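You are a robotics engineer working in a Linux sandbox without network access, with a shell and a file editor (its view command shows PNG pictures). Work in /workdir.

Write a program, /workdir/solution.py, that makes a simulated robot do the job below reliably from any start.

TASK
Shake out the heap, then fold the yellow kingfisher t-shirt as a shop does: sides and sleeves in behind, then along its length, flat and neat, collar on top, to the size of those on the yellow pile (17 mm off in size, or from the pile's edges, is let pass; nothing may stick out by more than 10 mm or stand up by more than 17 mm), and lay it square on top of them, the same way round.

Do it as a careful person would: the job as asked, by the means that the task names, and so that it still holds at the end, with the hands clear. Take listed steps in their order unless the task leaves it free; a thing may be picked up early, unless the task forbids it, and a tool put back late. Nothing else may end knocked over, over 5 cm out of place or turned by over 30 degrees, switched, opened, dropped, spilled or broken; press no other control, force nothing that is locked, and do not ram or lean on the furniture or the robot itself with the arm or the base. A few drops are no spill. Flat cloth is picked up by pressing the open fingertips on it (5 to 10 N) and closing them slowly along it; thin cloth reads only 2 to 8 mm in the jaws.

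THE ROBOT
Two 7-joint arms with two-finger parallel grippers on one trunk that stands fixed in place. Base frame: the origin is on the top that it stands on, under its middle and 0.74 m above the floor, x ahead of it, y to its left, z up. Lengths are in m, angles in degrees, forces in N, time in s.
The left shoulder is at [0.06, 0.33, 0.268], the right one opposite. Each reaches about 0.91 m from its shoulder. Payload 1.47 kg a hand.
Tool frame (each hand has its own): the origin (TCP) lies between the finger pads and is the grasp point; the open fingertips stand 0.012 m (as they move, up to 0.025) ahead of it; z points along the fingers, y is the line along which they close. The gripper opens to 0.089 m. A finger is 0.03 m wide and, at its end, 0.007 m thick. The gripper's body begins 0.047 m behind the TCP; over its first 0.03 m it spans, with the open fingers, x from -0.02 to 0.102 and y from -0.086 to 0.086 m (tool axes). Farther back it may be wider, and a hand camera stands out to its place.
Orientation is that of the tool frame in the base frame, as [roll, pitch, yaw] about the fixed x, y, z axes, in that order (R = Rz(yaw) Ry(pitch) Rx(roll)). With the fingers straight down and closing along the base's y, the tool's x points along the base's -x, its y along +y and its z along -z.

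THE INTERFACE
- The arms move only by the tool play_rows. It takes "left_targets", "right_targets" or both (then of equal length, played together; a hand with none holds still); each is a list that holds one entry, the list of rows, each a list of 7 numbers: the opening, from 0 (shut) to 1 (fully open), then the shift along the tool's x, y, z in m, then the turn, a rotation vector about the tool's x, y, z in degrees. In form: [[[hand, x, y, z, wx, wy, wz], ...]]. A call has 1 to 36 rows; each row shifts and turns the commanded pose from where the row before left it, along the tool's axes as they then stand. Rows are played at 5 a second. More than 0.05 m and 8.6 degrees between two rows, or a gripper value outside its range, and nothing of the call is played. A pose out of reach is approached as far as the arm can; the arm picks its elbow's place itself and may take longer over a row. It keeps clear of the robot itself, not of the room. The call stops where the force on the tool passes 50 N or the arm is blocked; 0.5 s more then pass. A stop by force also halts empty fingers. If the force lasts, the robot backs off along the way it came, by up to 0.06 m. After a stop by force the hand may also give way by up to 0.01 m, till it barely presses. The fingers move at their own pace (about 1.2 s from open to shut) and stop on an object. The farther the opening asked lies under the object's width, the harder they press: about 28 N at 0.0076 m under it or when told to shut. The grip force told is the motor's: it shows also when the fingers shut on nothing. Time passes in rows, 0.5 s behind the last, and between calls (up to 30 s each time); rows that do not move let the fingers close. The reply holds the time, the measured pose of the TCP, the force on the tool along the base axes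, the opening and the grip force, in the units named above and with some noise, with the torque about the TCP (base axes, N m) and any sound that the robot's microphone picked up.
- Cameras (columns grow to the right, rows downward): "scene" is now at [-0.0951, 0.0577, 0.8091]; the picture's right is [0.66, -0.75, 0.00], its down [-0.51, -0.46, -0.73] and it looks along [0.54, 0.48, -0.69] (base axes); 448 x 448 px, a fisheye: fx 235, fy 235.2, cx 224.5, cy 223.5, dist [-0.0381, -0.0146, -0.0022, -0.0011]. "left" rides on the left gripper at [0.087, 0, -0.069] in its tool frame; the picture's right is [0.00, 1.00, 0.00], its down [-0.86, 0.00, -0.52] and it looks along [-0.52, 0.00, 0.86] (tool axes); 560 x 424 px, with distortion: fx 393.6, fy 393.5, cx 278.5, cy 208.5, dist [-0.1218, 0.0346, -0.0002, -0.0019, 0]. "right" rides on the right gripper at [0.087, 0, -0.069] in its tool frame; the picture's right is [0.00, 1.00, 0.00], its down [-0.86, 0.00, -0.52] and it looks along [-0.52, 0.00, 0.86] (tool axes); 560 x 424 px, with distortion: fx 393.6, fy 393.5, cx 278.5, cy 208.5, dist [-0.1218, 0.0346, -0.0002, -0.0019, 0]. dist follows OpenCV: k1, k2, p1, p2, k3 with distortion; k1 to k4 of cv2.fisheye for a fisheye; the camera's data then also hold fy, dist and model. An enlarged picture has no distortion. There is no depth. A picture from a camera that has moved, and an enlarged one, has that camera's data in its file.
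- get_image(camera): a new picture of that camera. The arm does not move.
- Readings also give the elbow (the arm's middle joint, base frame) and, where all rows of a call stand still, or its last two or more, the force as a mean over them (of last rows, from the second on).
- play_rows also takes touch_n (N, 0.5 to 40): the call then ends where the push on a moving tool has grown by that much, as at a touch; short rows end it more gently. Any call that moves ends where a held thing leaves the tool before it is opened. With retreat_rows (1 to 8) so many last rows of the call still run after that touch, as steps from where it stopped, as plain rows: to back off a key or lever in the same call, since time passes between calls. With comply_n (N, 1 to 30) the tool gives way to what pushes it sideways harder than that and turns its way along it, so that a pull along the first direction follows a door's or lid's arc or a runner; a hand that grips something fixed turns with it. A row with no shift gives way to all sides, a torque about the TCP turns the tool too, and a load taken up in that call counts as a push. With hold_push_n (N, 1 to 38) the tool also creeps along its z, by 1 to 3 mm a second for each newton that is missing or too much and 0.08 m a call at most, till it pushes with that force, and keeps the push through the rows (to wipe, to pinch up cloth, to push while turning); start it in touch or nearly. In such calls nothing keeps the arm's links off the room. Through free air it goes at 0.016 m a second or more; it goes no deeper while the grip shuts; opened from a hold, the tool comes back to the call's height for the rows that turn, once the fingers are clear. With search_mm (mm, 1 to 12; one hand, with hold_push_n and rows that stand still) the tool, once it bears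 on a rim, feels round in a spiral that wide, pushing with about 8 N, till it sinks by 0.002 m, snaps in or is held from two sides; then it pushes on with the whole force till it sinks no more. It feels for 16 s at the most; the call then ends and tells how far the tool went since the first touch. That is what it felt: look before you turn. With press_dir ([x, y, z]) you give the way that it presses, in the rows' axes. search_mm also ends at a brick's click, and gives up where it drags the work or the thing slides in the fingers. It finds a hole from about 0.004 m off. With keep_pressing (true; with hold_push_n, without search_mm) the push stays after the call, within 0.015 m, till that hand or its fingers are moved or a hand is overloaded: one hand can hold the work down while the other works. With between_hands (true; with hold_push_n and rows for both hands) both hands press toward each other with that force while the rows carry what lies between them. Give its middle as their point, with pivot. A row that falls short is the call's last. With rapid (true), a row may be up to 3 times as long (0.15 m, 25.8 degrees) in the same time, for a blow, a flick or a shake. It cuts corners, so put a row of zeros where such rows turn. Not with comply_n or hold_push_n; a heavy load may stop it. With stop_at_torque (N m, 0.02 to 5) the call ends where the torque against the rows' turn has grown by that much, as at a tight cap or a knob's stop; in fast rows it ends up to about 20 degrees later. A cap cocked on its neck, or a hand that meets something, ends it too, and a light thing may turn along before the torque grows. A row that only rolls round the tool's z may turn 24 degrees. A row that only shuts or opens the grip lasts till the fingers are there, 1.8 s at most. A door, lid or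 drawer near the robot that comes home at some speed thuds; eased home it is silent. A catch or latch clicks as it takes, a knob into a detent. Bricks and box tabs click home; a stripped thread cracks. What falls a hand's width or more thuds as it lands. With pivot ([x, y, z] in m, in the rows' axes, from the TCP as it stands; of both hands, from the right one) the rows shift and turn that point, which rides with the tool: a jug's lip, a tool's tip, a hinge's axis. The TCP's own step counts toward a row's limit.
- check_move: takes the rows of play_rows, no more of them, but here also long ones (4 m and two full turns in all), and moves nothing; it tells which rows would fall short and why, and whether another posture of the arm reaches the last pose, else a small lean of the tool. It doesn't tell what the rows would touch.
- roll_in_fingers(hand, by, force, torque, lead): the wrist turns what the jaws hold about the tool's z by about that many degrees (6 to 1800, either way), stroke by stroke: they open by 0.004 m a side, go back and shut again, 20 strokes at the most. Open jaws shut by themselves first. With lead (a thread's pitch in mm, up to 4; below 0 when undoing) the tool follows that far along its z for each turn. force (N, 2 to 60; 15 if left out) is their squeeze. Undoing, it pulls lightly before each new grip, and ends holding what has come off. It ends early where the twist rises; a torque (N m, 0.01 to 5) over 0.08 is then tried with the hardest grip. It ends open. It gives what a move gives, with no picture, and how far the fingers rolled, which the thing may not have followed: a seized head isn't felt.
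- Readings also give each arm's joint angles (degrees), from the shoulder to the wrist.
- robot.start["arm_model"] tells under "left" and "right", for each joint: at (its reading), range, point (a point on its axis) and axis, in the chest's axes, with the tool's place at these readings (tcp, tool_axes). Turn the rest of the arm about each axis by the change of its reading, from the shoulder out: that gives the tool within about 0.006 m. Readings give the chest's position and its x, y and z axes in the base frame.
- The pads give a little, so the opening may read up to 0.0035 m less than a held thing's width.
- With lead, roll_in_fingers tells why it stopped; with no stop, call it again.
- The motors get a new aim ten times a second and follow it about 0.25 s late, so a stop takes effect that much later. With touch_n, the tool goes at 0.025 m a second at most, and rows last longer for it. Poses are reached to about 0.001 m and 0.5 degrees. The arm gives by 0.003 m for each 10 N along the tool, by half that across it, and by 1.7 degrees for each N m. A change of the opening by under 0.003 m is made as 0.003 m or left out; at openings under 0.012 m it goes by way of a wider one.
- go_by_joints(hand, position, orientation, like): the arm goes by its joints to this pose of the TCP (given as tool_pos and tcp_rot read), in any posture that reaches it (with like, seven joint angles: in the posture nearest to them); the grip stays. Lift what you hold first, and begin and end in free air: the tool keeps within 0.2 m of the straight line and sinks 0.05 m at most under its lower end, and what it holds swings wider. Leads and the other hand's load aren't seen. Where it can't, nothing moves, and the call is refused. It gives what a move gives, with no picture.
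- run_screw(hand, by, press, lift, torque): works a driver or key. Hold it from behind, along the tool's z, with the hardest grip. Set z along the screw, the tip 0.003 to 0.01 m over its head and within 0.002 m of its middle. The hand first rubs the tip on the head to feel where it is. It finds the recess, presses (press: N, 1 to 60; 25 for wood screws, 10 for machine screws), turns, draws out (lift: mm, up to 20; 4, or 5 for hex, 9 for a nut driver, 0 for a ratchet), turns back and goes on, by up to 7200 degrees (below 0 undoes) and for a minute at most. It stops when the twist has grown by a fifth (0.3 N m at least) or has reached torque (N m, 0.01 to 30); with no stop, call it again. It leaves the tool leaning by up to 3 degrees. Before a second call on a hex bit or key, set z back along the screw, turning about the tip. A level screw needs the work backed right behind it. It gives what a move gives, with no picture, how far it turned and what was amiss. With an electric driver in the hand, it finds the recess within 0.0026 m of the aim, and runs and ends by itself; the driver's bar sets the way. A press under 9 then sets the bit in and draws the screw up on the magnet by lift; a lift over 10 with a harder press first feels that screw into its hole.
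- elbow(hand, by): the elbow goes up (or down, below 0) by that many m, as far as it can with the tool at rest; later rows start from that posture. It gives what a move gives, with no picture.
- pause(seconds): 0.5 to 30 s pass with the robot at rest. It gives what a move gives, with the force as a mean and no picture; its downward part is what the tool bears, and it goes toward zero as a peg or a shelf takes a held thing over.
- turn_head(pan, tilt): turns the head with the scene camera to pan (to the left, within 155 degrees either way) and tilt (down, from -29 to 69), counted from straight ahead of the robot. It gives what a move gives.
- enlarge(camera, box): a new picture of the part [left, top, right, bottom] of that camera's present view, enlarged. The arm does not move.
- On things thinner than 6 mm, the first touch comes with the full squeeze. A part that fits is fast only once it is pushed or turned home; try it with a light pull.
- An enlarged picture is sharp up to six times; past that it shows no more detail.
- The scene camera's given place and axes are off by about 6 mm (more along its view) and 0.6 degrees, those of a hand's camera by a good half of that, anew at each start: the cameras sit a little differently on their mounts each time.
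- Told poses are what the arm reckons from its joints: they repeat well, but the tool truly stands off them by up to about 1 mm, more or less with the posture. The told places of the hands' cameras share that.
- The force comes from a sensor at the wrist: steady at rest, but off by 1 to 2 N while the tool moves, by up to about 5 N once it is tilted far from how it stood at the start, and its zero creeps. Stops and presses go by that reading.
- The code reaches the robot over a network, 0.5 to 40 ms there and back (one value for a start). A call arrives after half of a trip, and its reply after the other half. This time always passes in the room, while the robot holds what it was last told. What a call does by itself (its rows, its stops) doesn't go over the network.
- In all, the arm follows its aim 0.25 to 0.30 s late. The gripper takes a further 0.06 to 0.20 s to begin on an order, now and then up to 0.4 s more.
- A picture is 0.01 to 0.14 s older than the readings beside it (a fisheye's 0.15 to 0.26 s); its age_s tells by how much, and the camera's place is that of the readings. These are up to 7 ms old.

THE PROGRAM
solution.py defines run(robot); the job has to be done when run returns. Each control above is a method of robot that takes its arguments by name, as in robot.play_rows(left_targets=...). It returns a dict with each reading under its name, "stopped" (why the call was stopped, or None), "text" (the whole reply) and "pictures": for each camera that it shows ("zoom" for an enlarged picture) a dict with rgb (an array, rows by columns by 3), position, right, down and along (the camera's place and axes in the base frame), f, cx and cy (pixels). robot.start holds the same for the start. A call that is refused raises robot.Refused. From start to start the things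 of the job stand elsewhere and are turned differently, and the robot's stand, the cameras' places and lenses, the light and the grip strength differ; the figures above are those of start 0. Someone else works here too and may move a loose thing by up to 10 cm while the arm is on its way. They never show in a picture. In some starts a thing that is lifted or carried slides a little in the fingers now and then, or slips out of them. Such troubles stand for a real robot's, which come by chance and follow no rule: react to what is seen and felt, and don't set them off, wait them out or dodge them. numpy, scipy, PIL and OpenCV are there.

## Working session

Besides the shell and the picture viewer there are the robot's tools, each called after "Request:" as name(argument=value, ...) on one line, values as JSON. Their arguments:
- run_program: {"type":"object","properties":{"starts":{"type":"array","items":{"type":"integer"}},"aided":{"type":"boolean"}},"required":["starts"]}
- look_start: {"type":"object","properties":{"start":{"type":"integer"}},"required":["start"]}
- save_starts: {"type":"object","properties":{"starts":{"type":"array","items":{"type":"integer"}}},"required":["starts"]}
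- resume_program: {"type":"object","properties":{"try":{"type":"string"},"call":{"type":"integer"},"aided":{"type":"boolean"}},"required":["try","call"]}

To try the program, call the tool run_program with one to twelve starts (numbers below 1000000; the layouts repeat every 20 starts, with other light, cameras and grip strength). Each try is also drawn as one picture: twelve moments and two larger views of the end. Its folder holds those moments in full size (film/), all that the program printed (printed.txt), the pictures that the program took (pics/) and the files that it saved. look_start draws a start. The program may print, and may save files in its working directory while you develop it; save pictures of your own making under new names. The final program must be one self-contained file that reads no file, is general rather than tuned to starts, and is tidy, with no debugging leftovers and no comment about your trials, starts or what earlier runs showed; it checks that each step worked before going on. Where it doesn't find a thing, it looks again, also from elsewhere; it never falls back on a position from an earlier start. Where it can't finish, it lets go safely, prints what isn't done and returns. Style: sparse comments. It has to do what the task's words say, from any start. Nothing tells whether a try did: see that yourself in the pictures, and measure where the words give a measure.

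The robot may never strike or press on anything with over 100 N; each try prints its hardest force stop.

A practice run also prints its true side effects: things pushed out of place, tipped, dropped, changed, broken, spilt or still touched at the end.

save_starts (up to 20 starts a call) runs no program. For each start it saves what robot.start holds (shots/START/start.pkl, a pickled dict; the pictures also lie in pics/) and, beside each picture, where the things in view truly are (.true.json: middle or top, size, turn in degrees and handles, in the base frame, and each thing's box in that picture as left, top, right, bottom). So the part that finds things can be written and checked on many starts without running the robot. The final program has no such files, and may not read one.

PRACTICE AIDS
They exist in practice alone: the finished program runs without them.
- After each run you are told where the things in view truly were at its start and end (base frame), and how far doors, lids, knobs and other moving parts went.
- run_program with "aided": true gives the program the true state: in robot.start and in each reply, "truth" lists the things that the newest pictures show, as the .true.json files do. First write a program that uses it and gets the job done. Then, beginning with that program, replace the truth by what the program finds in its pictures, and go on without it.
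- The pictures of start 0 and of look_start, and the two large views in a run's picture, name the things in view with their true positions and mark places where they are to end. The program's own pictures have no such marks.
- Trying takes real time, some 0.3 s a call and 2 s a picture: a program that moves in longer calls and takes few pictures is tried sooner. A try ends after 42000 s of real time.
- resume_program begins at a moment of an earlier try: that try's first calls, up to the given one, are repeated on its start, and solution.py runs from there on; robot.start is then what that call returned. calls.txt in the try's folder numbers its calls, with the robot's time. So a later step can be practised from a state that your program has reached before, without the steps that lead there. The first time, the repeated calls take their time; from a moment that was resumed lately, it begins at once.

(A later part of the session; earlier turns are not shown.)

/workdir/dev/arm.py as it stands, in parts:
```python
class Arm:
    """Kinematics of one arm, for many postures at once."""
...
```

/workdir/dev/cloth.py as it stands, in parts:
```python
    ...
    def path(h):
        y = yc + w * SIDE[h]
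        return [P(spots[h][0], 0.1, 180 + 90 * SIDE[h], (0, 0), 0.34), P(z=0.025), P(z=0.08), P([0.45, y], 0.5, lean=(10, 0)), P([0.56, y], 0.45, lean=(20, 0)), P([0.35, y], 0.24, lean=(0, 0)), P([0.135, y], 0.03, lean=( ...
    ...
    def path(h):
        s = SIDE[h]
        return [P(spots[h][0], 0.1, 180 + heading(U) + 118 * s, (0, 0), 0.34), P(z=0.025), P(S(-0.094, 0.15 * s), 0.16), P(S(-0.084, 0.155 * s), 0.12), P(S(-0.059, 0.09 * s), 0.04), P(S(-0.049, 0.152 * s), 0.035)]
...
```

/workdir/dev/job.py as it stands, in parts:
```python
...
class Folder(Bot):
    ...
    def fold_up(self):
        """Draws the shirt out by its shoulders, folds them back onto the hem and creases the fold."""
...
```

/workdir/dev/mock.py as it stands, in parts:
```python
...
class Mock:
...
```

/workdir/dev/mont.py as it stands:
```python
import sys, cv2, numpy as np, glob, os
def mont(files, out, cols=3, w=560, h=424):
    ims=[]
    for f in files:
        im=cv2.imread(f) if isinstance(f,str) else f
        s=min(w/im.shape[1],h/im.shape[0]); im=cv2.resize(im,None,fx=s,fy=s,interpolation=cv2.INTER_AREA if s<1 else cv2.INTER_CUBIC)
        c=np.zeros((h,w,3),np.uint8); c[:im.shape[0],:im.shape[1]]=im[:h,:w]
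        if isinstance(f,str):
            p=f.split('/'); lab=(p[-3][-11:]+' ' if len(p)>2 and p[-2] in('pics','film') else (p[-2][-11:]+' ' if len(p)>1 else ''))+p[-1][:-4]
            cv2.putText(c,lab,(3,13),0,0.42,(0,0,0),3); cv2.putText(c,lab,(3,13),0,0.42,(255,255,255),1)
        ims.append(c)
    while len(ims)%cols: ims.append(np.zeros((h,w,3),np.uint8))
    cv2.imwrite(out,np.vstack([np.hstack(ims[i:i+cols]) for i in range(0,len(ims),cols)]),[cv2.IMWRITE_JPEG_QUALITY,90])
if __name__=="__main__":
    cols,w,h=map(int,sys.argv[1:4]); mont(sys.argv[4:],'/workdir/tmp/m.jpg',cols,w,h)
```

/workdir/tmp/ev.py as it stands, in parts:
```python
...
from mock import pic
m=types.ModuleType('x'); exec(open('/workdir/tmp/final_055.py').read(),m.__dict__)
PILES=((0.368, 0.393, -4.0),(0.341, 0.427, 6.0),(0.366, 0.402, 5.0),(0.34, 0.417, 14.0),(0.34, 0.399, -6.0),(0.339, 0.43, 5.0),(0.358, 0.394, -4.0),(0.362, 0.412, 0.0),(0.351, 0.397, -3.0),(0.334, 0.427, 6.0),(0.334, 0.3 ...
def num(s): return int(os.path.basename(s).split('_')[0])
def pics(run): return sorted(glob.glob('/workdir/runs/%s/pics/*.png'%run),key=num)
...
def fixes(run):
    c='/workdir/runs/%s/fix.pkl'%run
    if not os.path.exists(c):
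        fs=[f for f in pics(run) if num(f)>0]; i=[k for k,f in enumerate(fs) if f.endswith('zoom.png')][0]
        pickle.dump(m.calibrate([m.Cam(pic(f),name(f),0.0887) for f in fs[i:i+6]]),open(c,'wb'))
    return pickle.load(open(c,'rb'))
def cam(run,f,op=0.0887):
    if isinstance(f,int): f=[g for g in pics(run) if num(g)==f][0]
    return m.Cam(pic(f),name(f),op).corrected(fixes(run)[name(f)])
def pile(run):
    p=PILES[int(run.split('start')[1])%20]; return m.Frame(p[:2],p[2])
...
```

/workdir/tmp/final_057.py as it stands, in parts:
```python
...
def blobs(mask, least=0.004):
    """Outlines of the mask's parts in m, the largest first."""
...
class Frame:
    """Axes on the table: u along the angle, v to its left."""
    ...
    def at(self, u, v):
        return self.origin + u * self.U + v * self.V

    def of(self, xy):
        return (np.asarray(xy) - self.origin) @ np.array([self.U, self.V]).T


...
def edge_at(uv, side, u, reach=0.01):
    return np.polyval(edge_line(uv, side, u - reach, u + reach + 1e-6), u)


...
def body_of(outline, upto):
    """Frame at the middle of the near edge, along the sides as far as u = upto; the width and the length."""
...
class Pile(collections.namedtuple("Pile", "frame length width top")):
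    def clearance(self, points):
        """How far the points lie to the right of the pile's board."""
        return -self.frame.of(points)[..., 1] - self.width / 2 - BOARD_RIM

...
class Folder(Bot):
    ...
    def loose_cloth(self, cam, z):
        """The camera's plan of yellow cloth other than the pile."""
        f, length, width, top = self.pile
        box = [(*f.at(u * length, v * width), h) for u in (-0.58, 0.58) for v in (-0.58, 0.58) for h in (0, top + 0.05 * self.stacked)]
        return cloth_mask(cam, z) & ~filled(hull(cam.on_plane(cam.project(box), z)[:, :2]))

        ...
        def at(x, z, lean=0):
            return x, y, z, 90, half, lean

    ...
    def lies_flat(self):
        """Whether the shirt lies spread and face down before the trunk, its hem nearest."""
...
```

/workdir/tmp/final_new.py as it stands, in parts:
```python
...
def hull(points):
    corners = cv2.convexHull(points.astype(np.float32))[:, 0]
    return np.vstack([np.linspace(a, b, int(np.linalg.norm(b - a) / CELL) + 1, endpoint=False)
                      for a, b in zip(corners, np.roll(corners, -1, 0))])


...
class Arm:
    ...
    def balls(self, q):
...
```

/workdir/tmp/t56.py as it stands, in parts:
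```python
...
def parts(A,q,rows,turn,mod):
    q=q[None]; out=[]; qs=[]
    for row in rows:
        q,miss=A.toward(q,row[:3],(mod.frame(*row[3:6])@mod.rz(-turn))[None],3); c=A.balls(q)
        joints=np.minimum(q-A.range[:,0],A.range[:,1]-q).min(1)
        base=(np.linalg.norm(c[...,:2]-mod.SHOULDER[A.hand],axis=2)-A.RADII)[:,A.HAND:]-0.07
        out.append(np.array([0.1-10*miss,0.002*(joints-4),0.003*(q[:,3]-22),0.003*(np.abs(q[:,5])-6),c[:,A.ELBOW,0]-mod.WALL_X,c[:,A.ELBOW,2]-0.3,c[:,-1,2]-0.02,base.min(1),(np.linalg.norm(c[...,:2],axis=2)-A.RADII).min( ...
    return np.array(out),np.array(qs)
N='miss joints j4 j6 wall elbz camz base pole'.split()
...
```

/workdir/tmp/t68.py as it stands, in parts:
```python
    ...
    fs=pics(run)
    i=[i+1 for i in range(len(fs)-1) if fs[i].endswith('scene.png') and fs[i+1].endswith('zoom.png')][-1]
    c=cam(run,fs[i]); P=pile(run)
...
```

View /workdir/tmp/m2.jpg

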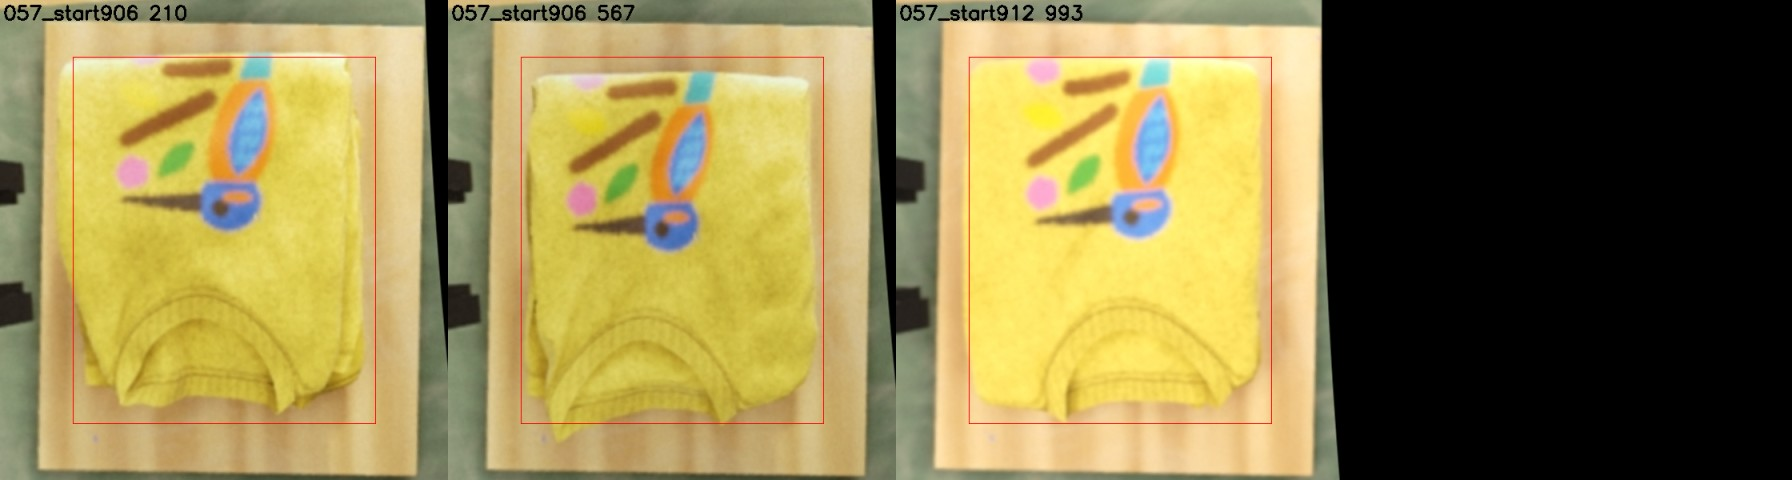

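View /workdir/tmp/m.jpg

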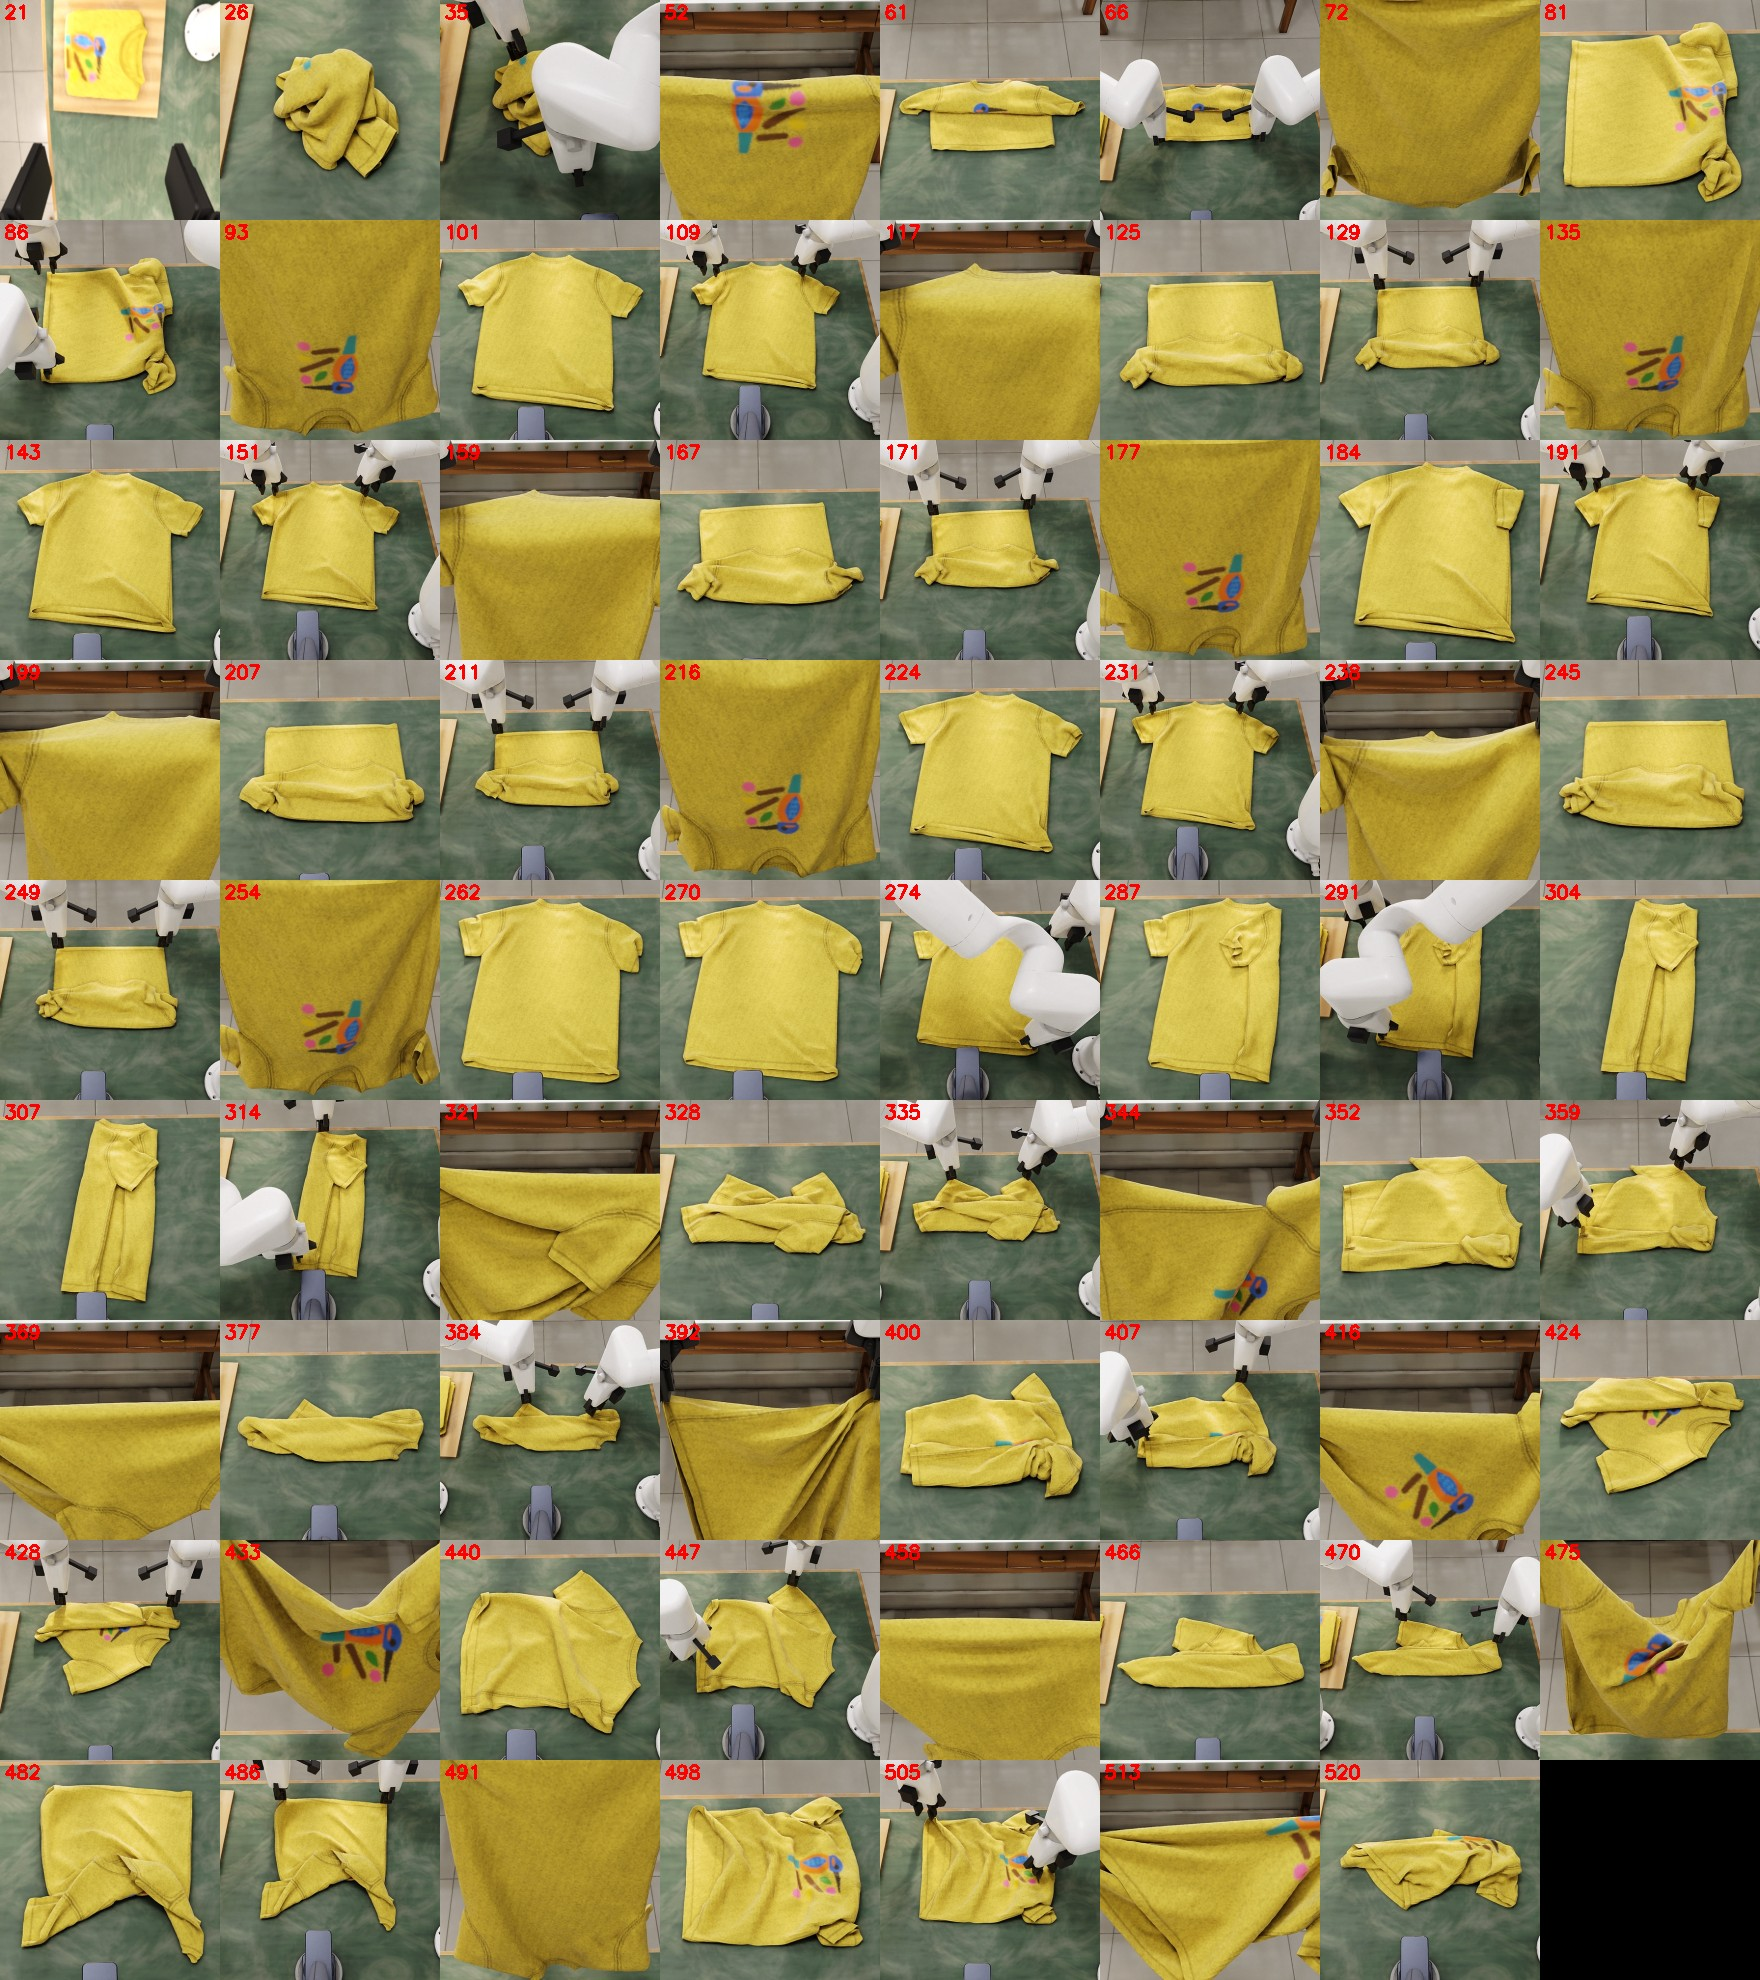

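```bash
cd /workdir && sed -i 's/final_055.py/final_057.py/' tmp/ev.py && cat > tmp/t72.py <<'EOF'
import sys; sys.path.insert(0,'/workdir/tmp')
from ev import *
for run in sys.argv[1:]:
    run=run.replace('runs/','').strip('/'); fs=pics(run); pf=pile(run)
    P=m.Pile(m.Frame(pf.at(0,-0.001),pf.angle),0.22,0.1805,0.046)
    J=m.Folder.__new__(m.Folder); J.pile=P
    shy=np.clip(0.05-P.clearance((0.435,m.MIDDLE_Y+0.254)),0,0.06)
    print(run,'shy %.3f'%shy,'bed y %.3f ang %.1f'%(m.MIDDLE_Y-0.3*shy,-np.degrees(0.7*shy/0.333)))
    for i in range(len(fs)-1):
        if fs[i].endswith('scene.png') and fs[i+1].endswith('zoom.png') and num(fs[i])>30:
            c=cam(run,fs[i+1]); found=m.blobs(J.loose_cloth(c,0.005))
            if not found: continue
            o=found[0]
            if o[:,0].min()>0.13: continue
            try: f,w,L=m.body_of(o,0.22)
            except m.Upset: continue
            if abs(f.angle)>25: continue
            u,v=f.of(o).T
            if w>0.29:
                rim=np.minimum(np.abs(u),np.abs(np.abs(v)-w/2))[u<0.21]; neck=min(u[s*v>0.02].max(initial=0) for s in (1,-1))
                J.outline,J.cam=o,c
                print('   ',num(fs[i+1]),'flat',J.lies_flat(),f.origin.round(3),'ang %.1f w %.3f neck %.3f rim %.3f nv %.3f clear %.3f'%(f.angle,w,neck,rim.max(),np.abs(v[u>neck-0.008]).max(),P.clearance(o).min()),'sleeves %.3f %.3f'%(v.max()-w/2,-v.min()-w/2))
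            elif w<0.21:
                f,w,L=m.body_of(o,0.4); uv=f.of(o)
                print('   ',num(fs[i+1]),'strip',f.origin.round(3),'ang %.1f w %.3f ptp %.3f L %.3f'%(f.angle,w,np.ptp(uv[:,1]),L),[round(1000*(m.edge_at(uv,1,u)-m.edge_at(uv,-1,u))) for u in (0.02,0.1,0.2,0.3,0.38)])
EOF
python3 tmp/t72.py runs/057_*
```

```text
057_start900 shy 0.047 bed y -0.026 ang -5.7
    81 flat True [ 0.095 -0.026] ang -2.9 w 0.321 neck 0.439 rim 0.010 nv 0.069 clear 0.050 sleeves 0.077 0.069
    90 flat True [ 0.095 -0.026] ang -3.1 w 0.321 neck 0.440 rim 0.010 nv 0.068 clear 0.048 sleeves 0.080 0.070
    129 strip [ 0.094 -0.027] ang -3.8 w 0.177 ptp 0.182 L 0.440 [164, 173, 181, 178, 167]
057_start901 shy 0.000 bed y -0.012 ang -0.0
    103 flat True [ 0.101 -0.009] ang -2.0 w 0.317 neck 0.440 rim 0.009 nv 0.063 clear 0.068 sleeves 0.088 0.084
    112 flat True [ 0.102 -0.009] ang -2.0 w 0.317 neck 0.439 rim 0.008 nv 0.062 clear 0.065 sleeves 0.089 0.085
    149 strip [ 0.1   -0.015] ang -1.1 w 0.176 ptp 0.180 L 0.439 [174, 176, 179, 172, 162]
057_start902 shy 0.028 bed y -0.020 ang -3.4
    82 flat True [ 0.104 -0.01 ] ang -4.2 w 0.314 neck 0.442 rim 0.009 nv 0.064 clear 0.061 sleeves 0.083 0.076
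    91 flat True [ 0.105 -0.009] ang -4.2 w 0.314 neck 0.442 rim 0.010 nv 0.064 clear 0.058 sleeves 0.086 0.078
    130 strip [ 0.104 -0.013] ang -5.5 w 0.177 ptp 0.179 L 0.441 [175, 177, 178, 176, 170]
057_start903 shy 0.000 bed y -0.012 ang -0.1
    83 flat True [ 0.104 -0.002] ang -1.2 w 0.315 neck 0.441 rim 0.006 nv 0.061 clear 0.059 sleeves 0.079 0.076
    93 flat True [ 0.104 -0.001] ang -1.2 w 0.315 neck 0.441 rim 0.006 nv 0.062 clear 0.059 sleeves 0.080 0.077
    132 strip [ 0.103 -0.002] ang -1.6 w 0.178 ptp 0.182 L 0.441 [176, 179, 181, 176, 166]
057_start905 shy 0.000 bed y -0.012 ang -0.0
    103 flat True [ 0.093 -0.01 ] ang 2.0 w 0.311 neck 0.437 rim 0.009 nv 0.079 clear 0.064 sleeves 0.072 0.071
    112 flat True [ 0.093 -0.01 ] ang 2.0 w 0.311 neck 0.437 rim 0.009 nv 0.078 clear 0.060 sleeves 0.076 0.072
    149 strip [ 0.096 -0.006] ang 0.3 w 0.179 ptp 0.183 L 0.441 [176, 180, 182, 177, 175]
057_start906 shy 0.047 bed y -0.026 ang -5.7
    83 flat True [ 0.098 -0.017] ang -4.2 w 0.314 neck 0.441 rim 0.008 nv 0.058 clear 0.052 sleeves 0.077 0.083
    92 flat True [ 0.098 -0.016] ang -4.5 w 0.313 neck 0.441 rim 0.009 nv 0.059 clear 0.051 sleeves 0.079 0.084
    131 strip [ 0.098 -0.015] ang -5.4 w 0.178 ptp 0.181 L 0.439 [172, 178, 180, 176, 165]
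    323 flat False [ 0.12  -0.025] ang -6.9 w 0.382 neck 0.406 rim 0.053 nv 0.078 clear 0.083 sleeves 0.028 0.021
    453 flat True [ 0.095 -0.021] ang -5.7 w 0.319 neck 0.434 rim 0.005 nv 0.078 clear 0.048 sleeves 0.092 0.020
    461 flat True [ 0.095 -0.021] ang -5.7 w 0.319 neck 0.434 rim 0.006 nv 0.079 clear 0.047 sleeves 0.093 0.020
    493 strip [ 0.094 -0.018] ang -8.3 w 0.173 ptp 0.178 L 0.434 [174, 175, 175, 171, 161]
057_start908 shy 0.043 bed y -0.025 ang -5.2
    80 flat True [ 0.101 -0.017] ang -4.5 w 0.321 neck 0.445 rim 0.011 nv 0.064 clear 0.040 sleeves 0.091 0.080
    89 flat True [ 0.101 -0.017] ang -4.4 w 0.321 neck 0.445 rim 0.011 nv 0.064 clear 0.037 sleeves 0.093 0.080
    128 strip [ 0.1   -0.011] ang -4.3 w 0.177 ptp 0.180 L 0.443 [175, 174, 179, 178, 175]
057_start912 shy 0.050 bed y -0.027 ang -6.0
    101 flat False [ 0.106 -0.024] ang -4.9 w 0.324 neck 0.419 rim 0.012 nv 0.062 clear 0.053 sleeves 0.077 0.085
    143 flat False [ 0.115 -0.029] ang -5.2 w 0.316 neck 0.420 rim 0.005 nv 0.062 clear 0.066 sleeves 0.076 0.083
    184 flat False [ 0.117 -0.023] ang -5.4 w 0.314 neck 0.419 rim 0.005 nv 0.063 clear 0.054 sleeves 0.083 0.035
    224 flat False [ 0.113 -0.019] ang -8.0 w 0.313 neck 0.419 rim 0.011 nv 0.066 clear 0.058 sleeves 0.091 0.081
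    262 flat True [ 0.089 -0.019] ang -7.8 w 0.319 neck 0.443 rim 0.011 nv 0.062 clear 0.077 sleeves 0.074 0.053
    270 flat True [ 0.09 -0.02] ang -7.7 w 0.319 neck 0.443 rim 0.011 nv 0.062 clear 0.073 sleeves 0.077 0.056
    304 strip [ 0.09  -0.027] ang -8.5 w 0.172 ptp 0.178 L 0.440 [170, 175, 176, 166, 163]
    307 strip [ 0.09  -0.027] ang -8.5 w 0.172 ptp 0.178 L 0.440 [169, 175, 176, 166, 163]
    440 flat False [ 0.137 -0.038] ang -10.9 w 0.383 neck 0.278 rim 0.035 nv 0.159 clear 0.114 sleeves 0.008 0.014
    482 flat False [ 0.198 -0.035] ang -0.7 w 0.291 neck 0.275 rim 0.042 nv 0.145 clear 0.113 sleeves 0.027 0.016
    665 flat True [ 0.093 -0.02 ] ang -8.5 w 0.313 neck 0.443 rim 0.007 nv 0.057 clear 0.113 sleeves 0.046 0.043
    673 flat True [ 0.093 -0.02 ] ang -8.6 w 0.313 neck 0.443 rim 0.007 nv 0.058 clear 0.111 sleeves 0.048 0.042
    707 strip [ 0.095 -0.012] ang -11.2 w 0.178 ptp 0.182 L 0.439 [168, 176, 179, 178, 174]
    710 strip [ 0.095 -0.012] ang -11.1 w 0.178 ptp 0.183 L 0.440 [168, 176, 179, 178, 174]
    880 flat True [ 0.1  -0.02] ang -7.0 w 0.318 neck 0.437 rim 0.008 nv 0.072 clear 0.096 sleeves 0.052 0.075
    888 flat True [ 0.1  -0.02] ang -7.0 w 0.318 neck 0.437 rim 0.008 nv 0.072 clear 0.095 sleeves 0.051 0.078
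    922 strip [ 0.101 -0.02 ] ang -5.7 w 0.178 ptp 0.183 L 0.437 [171, 177, 180, 178, 177]
057_start913 shy 0.005 bed y -0.013 ang -0.6
    103 flat True [ 0.092 -0.007] ang -2.5 w 0.312 neck 0.439 rim 0.010 nv 0.059 clear 0.072 sleeves 0.081 0.077
    112 flat True [ 0.092 -0.007] ang -2.5 w 0.312 neck 0.439 rim 0.010 nv 0.060 clear 0.069 sleeves 0.084 0.080
    150 strip [0.093 0.005] ang -5.0 w 0.176 ptp 0.180 L 0.438 [175, 178, 178, 174, 164]
057_start917 shy 0.026 bed y -0.020 ang -3.1
    100 flat True [ 0.101 -0.015] ang -4.2 w 0.315 neck 0.441 rim 0.006 nv 0.061 clear 0.070 sleeves 0.080 0.081
    109 flat True [ 0.101 -0.016] ang -4.2 w 0.316 neck 0.440 rim 0.006 nv 0.064 clear 0.064 sleeves 0.085 0.083
    146 strip [ 0.1   -0.014] ang -3.4 w 0.178 ptp 0.182 L 0.444 [170, 175, 180, 180, 168]
057_start918 shy 0.032 bed y -0.022 ang -3.9
    117 flat True [ 0.091 -0.015] ang -5.9 w 0.321 neck 0.441 rim 0.014 nv 0.063 clear 0.063 sleeves 0.087 0.080
    126 flat True [ 0.091 -0.015] ang -5.9 w 0.321 neck 0.441 rim 0.014 nv 0.063 clear 0.062 sleeves 0.087 0.086
    163 strip [ 0.094 -0.016] ang -5.9 w 0.172 ptp 0.176 L 0.437 [171, 173, 174, 171, 167]
057_start919 shy 0.021 bed y -0.018 ang -2.5
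    81 flat False [ 0.118 -0.014] ang -1.0 w 0.319 neck 0.424 rim 0.010 nv 0.063 clear 0.045 sleeves 0.086 0.080
    125 flat True [ 0.1   -0.011] ang -1.5 w 0.320 neck 0.439 rim 0.012 nv 0.073 clear 0.051 sleeves 0.080 0.081
    134 flat True [ 0.099 -0.011] ang -1.5 w 0.320 neck 0.439 rim 0.012 nv 0.072 clear 0.051 sleeves 0.080 0.084
    170 strip [ 0.098 -0.005] ang -2.8 w 0.176 ptp 0.180 L 0.440 [169, 176, 179, 172, 169]
```

```bash
cd /workdir && python3 - <<'EOF'
import sys; sys.path.insert(0,'/workdir/tmp')
from ev import *
ims=[]
for run,n in (('912',101),('912',143),('912',184),('912',224),('919',81),('906',83),('912',262),('903',83)):
    im=cv2.imread([s for s in pics('057_start'+run) if num(s)==n][0]); H=im.shape[0]
    im=np.ascontiguousarray(im[int(H*.55):]); cv2.putText(im,'%s %d'%(run,n),(4,24),0,0.8,(0,0,255),2); ims.append(im)
print(im.shape)
mont.mont(ims,'/workdir/tmp/m.jpg',2,800,360)
EOF
cat tmp/t66.py; cat dev/mock.py
```

```text
(202, 448, 3)
exec(open('/workdir/tmp/t56.py').read().split("for x,tilts in")[0])
mod=types.ModuleType('x'); exec(src.replace("onto_pile(0)","onto_pile(TW)"),mod.__dict__); mod.show=mod.log=lambda *a,**k:None; mod.dbg_look=lambda *a:0
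cp=mod.choose_postures; CH={}
def spy(arms,rows,flips,sh):
    if mod.TW==0: CH['c']=cp(arms,rows,flips,sh)[0]
    ch=CH['c']; s=''; tr={}
    for h in rows:
        o,qs=parts(arms[h],ch[h][0],rows[h],ch[h][1],mod); k=len(o)//2; o=o[k:]; i,j=np.unravel_index(o.argmin(),o.shape)
        s+=' %s %-6s %3.0f'%(h[0],N[j],o[i,j]*1e3); tr[h]=arms[h].balls(qs[k:])
    gap=(np.linalg.norm(tr['left'][:,:,None]-tr['right'][:,None],axis=-1)-mod.Arm.RADII[:,None]-mod.Arm.RADII).min()
    print('| tw %3d'%mod.TW,s,'gap %3.0f'%(gap*1e3),end=' '); raise Done
mod.choose_postures=spy
x=0.36
for pk in ((x,-0.013,-8),(x,0.0,2),(x-0.01,-0.05,-4)):
    for pl in ((0.368, 0.393, -4.0),(0.34, 0.417, 14.0),(0.337, 0.412, -9.0),(0.35, 0.413, -7.0),(0.334, 0.427, 6.0)):
        print('\n%.3f %6.3f %2d pile %3d'%(*pk,pl[2]),end=' ')
        for mod.TW in (0,15,-15):
            j=mod.Folder(Mock()); j.pile=mod.Pile(mod.Frame(pl[:2],pl[2]),0.22,0.18,0.045); j.lower_half=0.21
            j.find_pile=lambda:0; j.tuck_in=lambda: (mod.Frame(pk[:2],pk[2]),0.223)
            try: j.stack()
            except Done: pass
import sys,glob,json,pickle,cv2,numpy as np; sys.path.insert(0,'/workdir/dev')
import fake
from scipy.spatial.transform import Rotation as Rot
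def pic(path):
    d=json.load(open(path[:-4]+'.json')); d['rgb']=cv2.imread(path)[:,:,::-1].copy(); return d
class Mock:
    class Refused(Exception): pass
    def __init__(s):
        s.start=pickle.load(open('/workdir/shots/0/start.pkl','rb')); s.r={k:v for k,v in s.start.items() if k!='pictures'}; s.scene=None; s.hand=None; s.rows=0; s.t=0
    def reply(s): return dict(s.r,stopped=None,text='',pictures={},clock=s.t)
    def settle(s,h,p,o,like):
        m=fake.sol() if not hasattr(s,'arms') else None
        if m: s.arms={k:m.Arm(k,s.start['arm_model'][k],np.array(s.start['chest position'])) for k in m.HANDS}
        return s.arms[h].toward(np.array([like],float),np.array(p),Rot.from_euler('xyz',o,degrees=True).as_matrix()[None],20)[0][0].tolist()
    def turn_head(s,**k): return s.reply()
    def go_by_joints(s,hand,position,orientation,like):
        s.r[hand+'_tool_pos']=list(position); s.r[hand+'_tcp_rot']=list(orientation); s.r[hand+'_joint angles']=s.settle(hand,position,orientation,like); return s.reply()
    def play_rows(s,rapid=False,**k):
        ns=set()
        for h in ('left','right'):
            if h+'_targets' not in k: continue
            rows=k[h+'_targets'][0]; assert 1<=len(rows)<=36; ns.add(len(rows))
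            p=np.array(s.r[h+'_tool_pos'],float); R=Rot.from_euler('xyz',s.r[h+'_tcp_rot'],degrees=True)
            for r in rows:
                assert np.linalg.norm(r[1:4])<=0.05*(3 if rapid else 1) and np.linalg.norm(r[4:])<=8.6*(3 if rapid else 1) and 0<=r[0]<=1,r
                p=p+R.apply(r[1:4]); R=R*Rot.from_rotvec(r[4:],degrees=True); assert p[2]>0.012,p
                if not hasattr(s,'arms'):
                    m=fake.sol(); s.arms={k:m.Arm(k,s.start['arm_model'][k],np.array(s.start['chest position'])) for k in m.HANDS}
                A=s.arms[h]; q,miss=A.toward(np.array([s.r[h+'_joint angles']],float),p,R.as_matrix()[None],4); s.r[h+'_joint angles']=q[0].tolist()
                el=A.balls(q)[0,3,0]; lim=np.minimum(q-A.range[:,0],A.range[:,1]-q)[0]
                if el<-0.118 or miss[0]>0.002 or lim.min()<2: print('   !',h,'t=%.1f'%s.t,p.round(3),'elbow %.3f miss %.3f'%(el,miss[0]),q[0].round())
            s.r[h+'_tool_pos']=p.tolist(); s.r[h+'_tcp_rot']=R.as_euler('xyz',degrees=True).tolist(); s.r[h+'_opening']=max(0.003,r[0]*0.0887)
        assert len(ns)==1; s.t+=0.2*ns.pop()+0.5
        return s.reply()
    def get_image(s,camera):
        return dict(s.reply(),pictures={camera:pic(s.scene if camera=='scene' else s.hand.pop(0) if len(s.hand)>1 else s.hand[0])})
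    def enlarge(s,camera,box): return dict(s.reply(),pictures={'zoom':pic(s.scene)})
```

View /workdir/tmp/m.jpg

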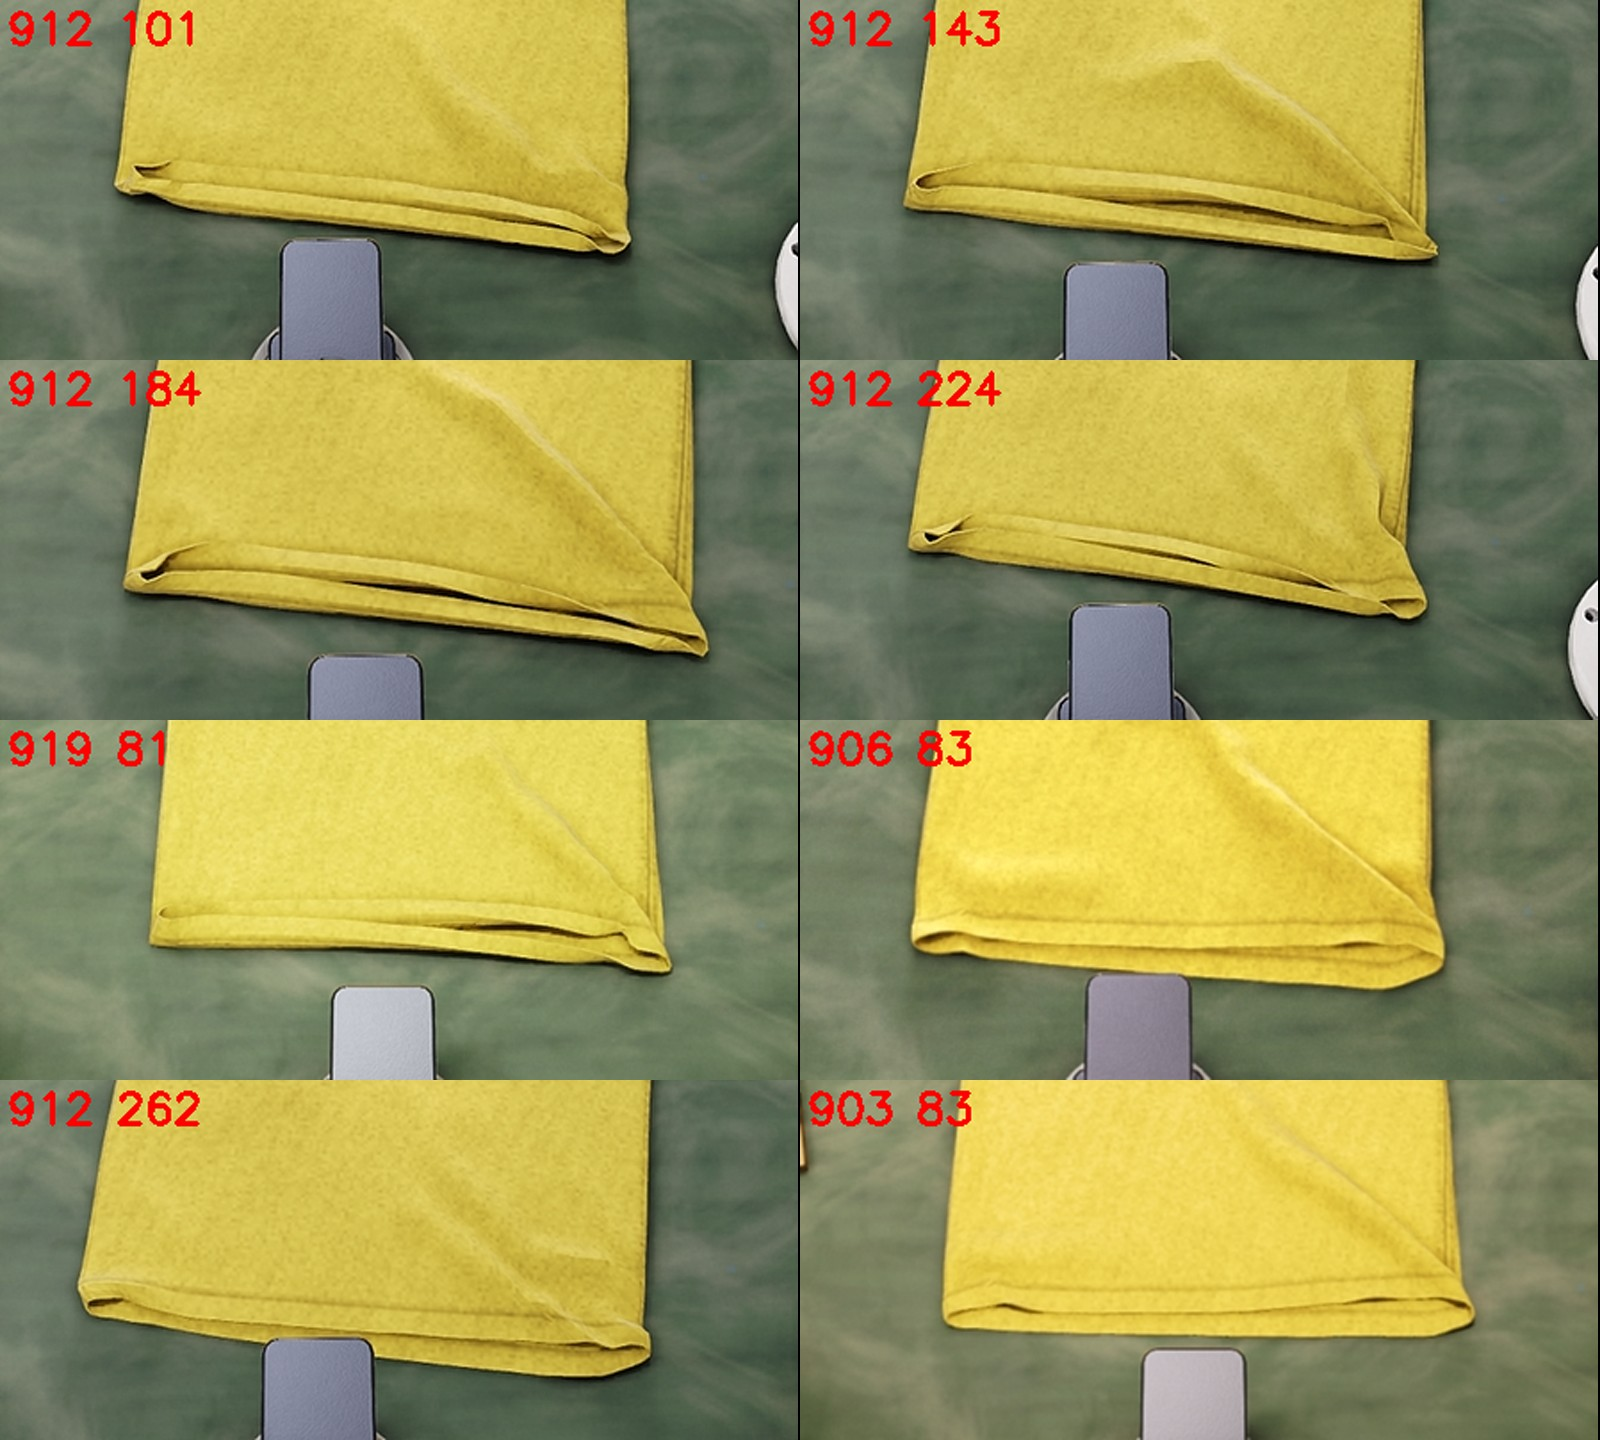

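```bash
cd /workdir && sed -n '1,/for x,tilts in/p' tmp/t56.py; cat dev/fake.py | head -12; cat dev/mk.sh
```

```text
import sys; sys.path.insert(0,'/workdir/tmp')
import types,numpy as np
src=open('/workdir/solution.py').read()
from t20 import *
class Done(Exception): pass
def parts(A,q,rows,turn,mod):
    q=q[None]; out=[]; qs=[]
    for row in rows:
        q,miss=A.toward(q,row[:3],(mod.frame(*row[3:6])@mod.rz(-turn))[None],3); c=A.balls(q)
        joints=np.minimum(q-A.range[:,0],A.range[:,1]-q).min(1)
        base=(np.linalg.norm(c[...,:2]-mod.SHOULDER[A.hand],axis=2)-A.RADII)[:,A.HAND:]-0.07
        out.append(np.array([0.1-10*miss,0.002*(joints-4),0.003*(q[:,3]-22),0.003*(np.abs(q[:,5])-6),c[:,A.ELBOW,0]-mod.WALL_X,c[:,A.ELBOW,2]-0.3,c[:,-1,2]-0.02,base.min(1),(np.linalg.norm(c[...,:2],axis=2)-A.RADII).min(1)-0.04])[:,0]); qs.append(q[0])
    return np.array(out),np.array(qs)
N='miss joints j4 j6 wall elbz camz base pole'.split()
for x,tilts in eval(sys.argv[1]):
import pickle, importlib.util, sys
def sol():
    sp=importlib.util.spec_from_file_location('sol','/workdir/solution.py'); m=importlib.util.module_from_spec(sp); sp.loader.exec_module(m); m.log=print; return m
class R:
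    start=pickle.load(open('/workdir/shots/1/start.pkl','rb'))

import numpy as np
def diag(m, b, h, goals, twist=0, flip=0, every=2):
    A=b.arms[h]; g=np.array(goals,float)
    rows=[g[0]]+b.route({h:g},0.04,10,start={h:g[0]})[h]
    q=A.postures(g[0],[g[0][3]+flip],[twist])
    for i,row in enumerate(rows):
#!/bin/sh
cd /workdir; cat dev/base.py dev/arm.py dev/stage.py dev/see.py dev/job.py dev/dbg.py "$@" > solution.py; python3 -m py_compile solution.py
```

```bash
cd /workdir && cat > tmp/t73.py <<'EOF'
import sys; sys.path.insert(0,'/workdir/tmp'); sys.path.insert(0,'/workdir/dev')
import types,numpy as np
from mock import Mock
exec('class Done'+open('/workdir/tmp/t56.py').read().split("for x,tilts in")[0].split('class Done')[1])
src=''.join(open('/workdir/dev/%s.py'%n).read() for n in 'base arm stage see job dbg'.split())
mod=types.ModuleType('x'); exec(src,mod.__dict__); mod.show=mod.log=lambda *a,**k:None; mod.dbg_look=lambda *a:0
cp=mod.choose_postures
def spy(arms,rows,flips,sh):
    ch,room=cp(arms,rows,flips,sh); s=''; tr={}
    for h in rows:
        o,qs=parts(arms[h],ch[h][0],rows[h],ch[h][1],mod); i,j=np.unravel_index(o.argmin(),o.shape)
        s+=' | %s tw %3.0f turn %4.0f %-6s %3.0f @%d/%d'%(h[0],ch[h][0][2],ch[h][1],N[j],o[i,j]*1e3,i,len(o)); tr[h]=arms[h].balls(qs)
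        if N[j]=='joints': s+=' J%d'%(1+np.argmin(np.minimum(qs[i]-arms[h].range[:,0],arms[h].range[:,1]-qs[i])))
    gap=(np.linalg.norm(tr['left'][:,:,None]-tr['right'][:,None],axis=-1)-mod.Arm.RADII[:,None]-mod.Arm.RADII).min() if len(tr)>1 else 1
    print('room %3.0f'%(room*1e3),s,'gap %3.0f'%(gap*1e3)); raise Done
mod.choose_postures=spy
def rect(o,a,L,W):
    f=mod.Frame(o,a); return mod.hull(np.array([f.at(u,v) for u in (0,L) for v in (-W/2,W/2)]))
if __name__=='__main__':
  for o,a in (((0.1,-0.012),0),((0.1,-0.006),3),((0.094,-0.027),-3.8),((0.094,-0.016),-5.9),((0.094,-0.018),-8.3),((0.09,-0.027),-8.5),((0.095,-0.012),-11.2),((0.095,-0.035),-13),((0.1,0.015),9)):
    j=mod.Folder(Mock()); j.pile=mod.Pile(mod.Frame((0.358,0.388),-2),0.22,0.18,0.045)
    j.outline=rect(o,a,0.44,0.176); j.survey=lambda z=0: j.outline
    print(o,a,end=' ')
    try: j.fold_up()
    except Done: pass
EOF
python3 tmp/t73.py
```

```text
(0.1, -0.012) 0 room  16  | l tw  50 turn    0 j6      18 @28/30 | r tw  50 turn    0 j6      16 @28/30 gap  36
(0.1, -0.006) 3 room  12  | l tw  50 turn    0 joints  21 @29/30 J4 | r tw  50 turn    0 j6      12 @28/30 gap  36
(0.094, -0.027) -3.8 room  10  | l tw  50 turn    0 j6      15 @29/31 | r tw  50 turn    0 joints  10 @30/31 J4 gap  36
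(0.094, -0.016) -5.9 room  10  | l tw  50 turn    0 j6      11 @29/31 | r tw  25 turn    0 joints  10 @30/31 J4 gap  36
(0.094, -0.018) -8.3 room   8  | l tw  50 turn    0 j6       9 @29/31 | r tw  25 turn    0 joints   8 @30/31 J4 gap  36
(0.09, -0.027) -8.5 room   5  | l tw  50 turn    0 elbz    10 @13/31 | r tw  25 turn    0 joints   5 @30/31 J4 gap  36
(0.095, -0.012) -11.2 room -410  | l tw  75 turn    0 j4     -410 @29/30 | r tw  25 turn    0 joints   9 @29/30 J4 gap  36
(0.095, -0.035) -13 room -400  | l tw  25 turn    0 j4     -400 @29/30 | r tw  25 turn    0 joints   1 @29/30 J4 gap  36
(0.1, 0.015) 9 room   7  | l tw  25 turn    0 joints   9 @29/30 J4 | r tw  50 turn    0 j6       7 @28/30 gap  36
```

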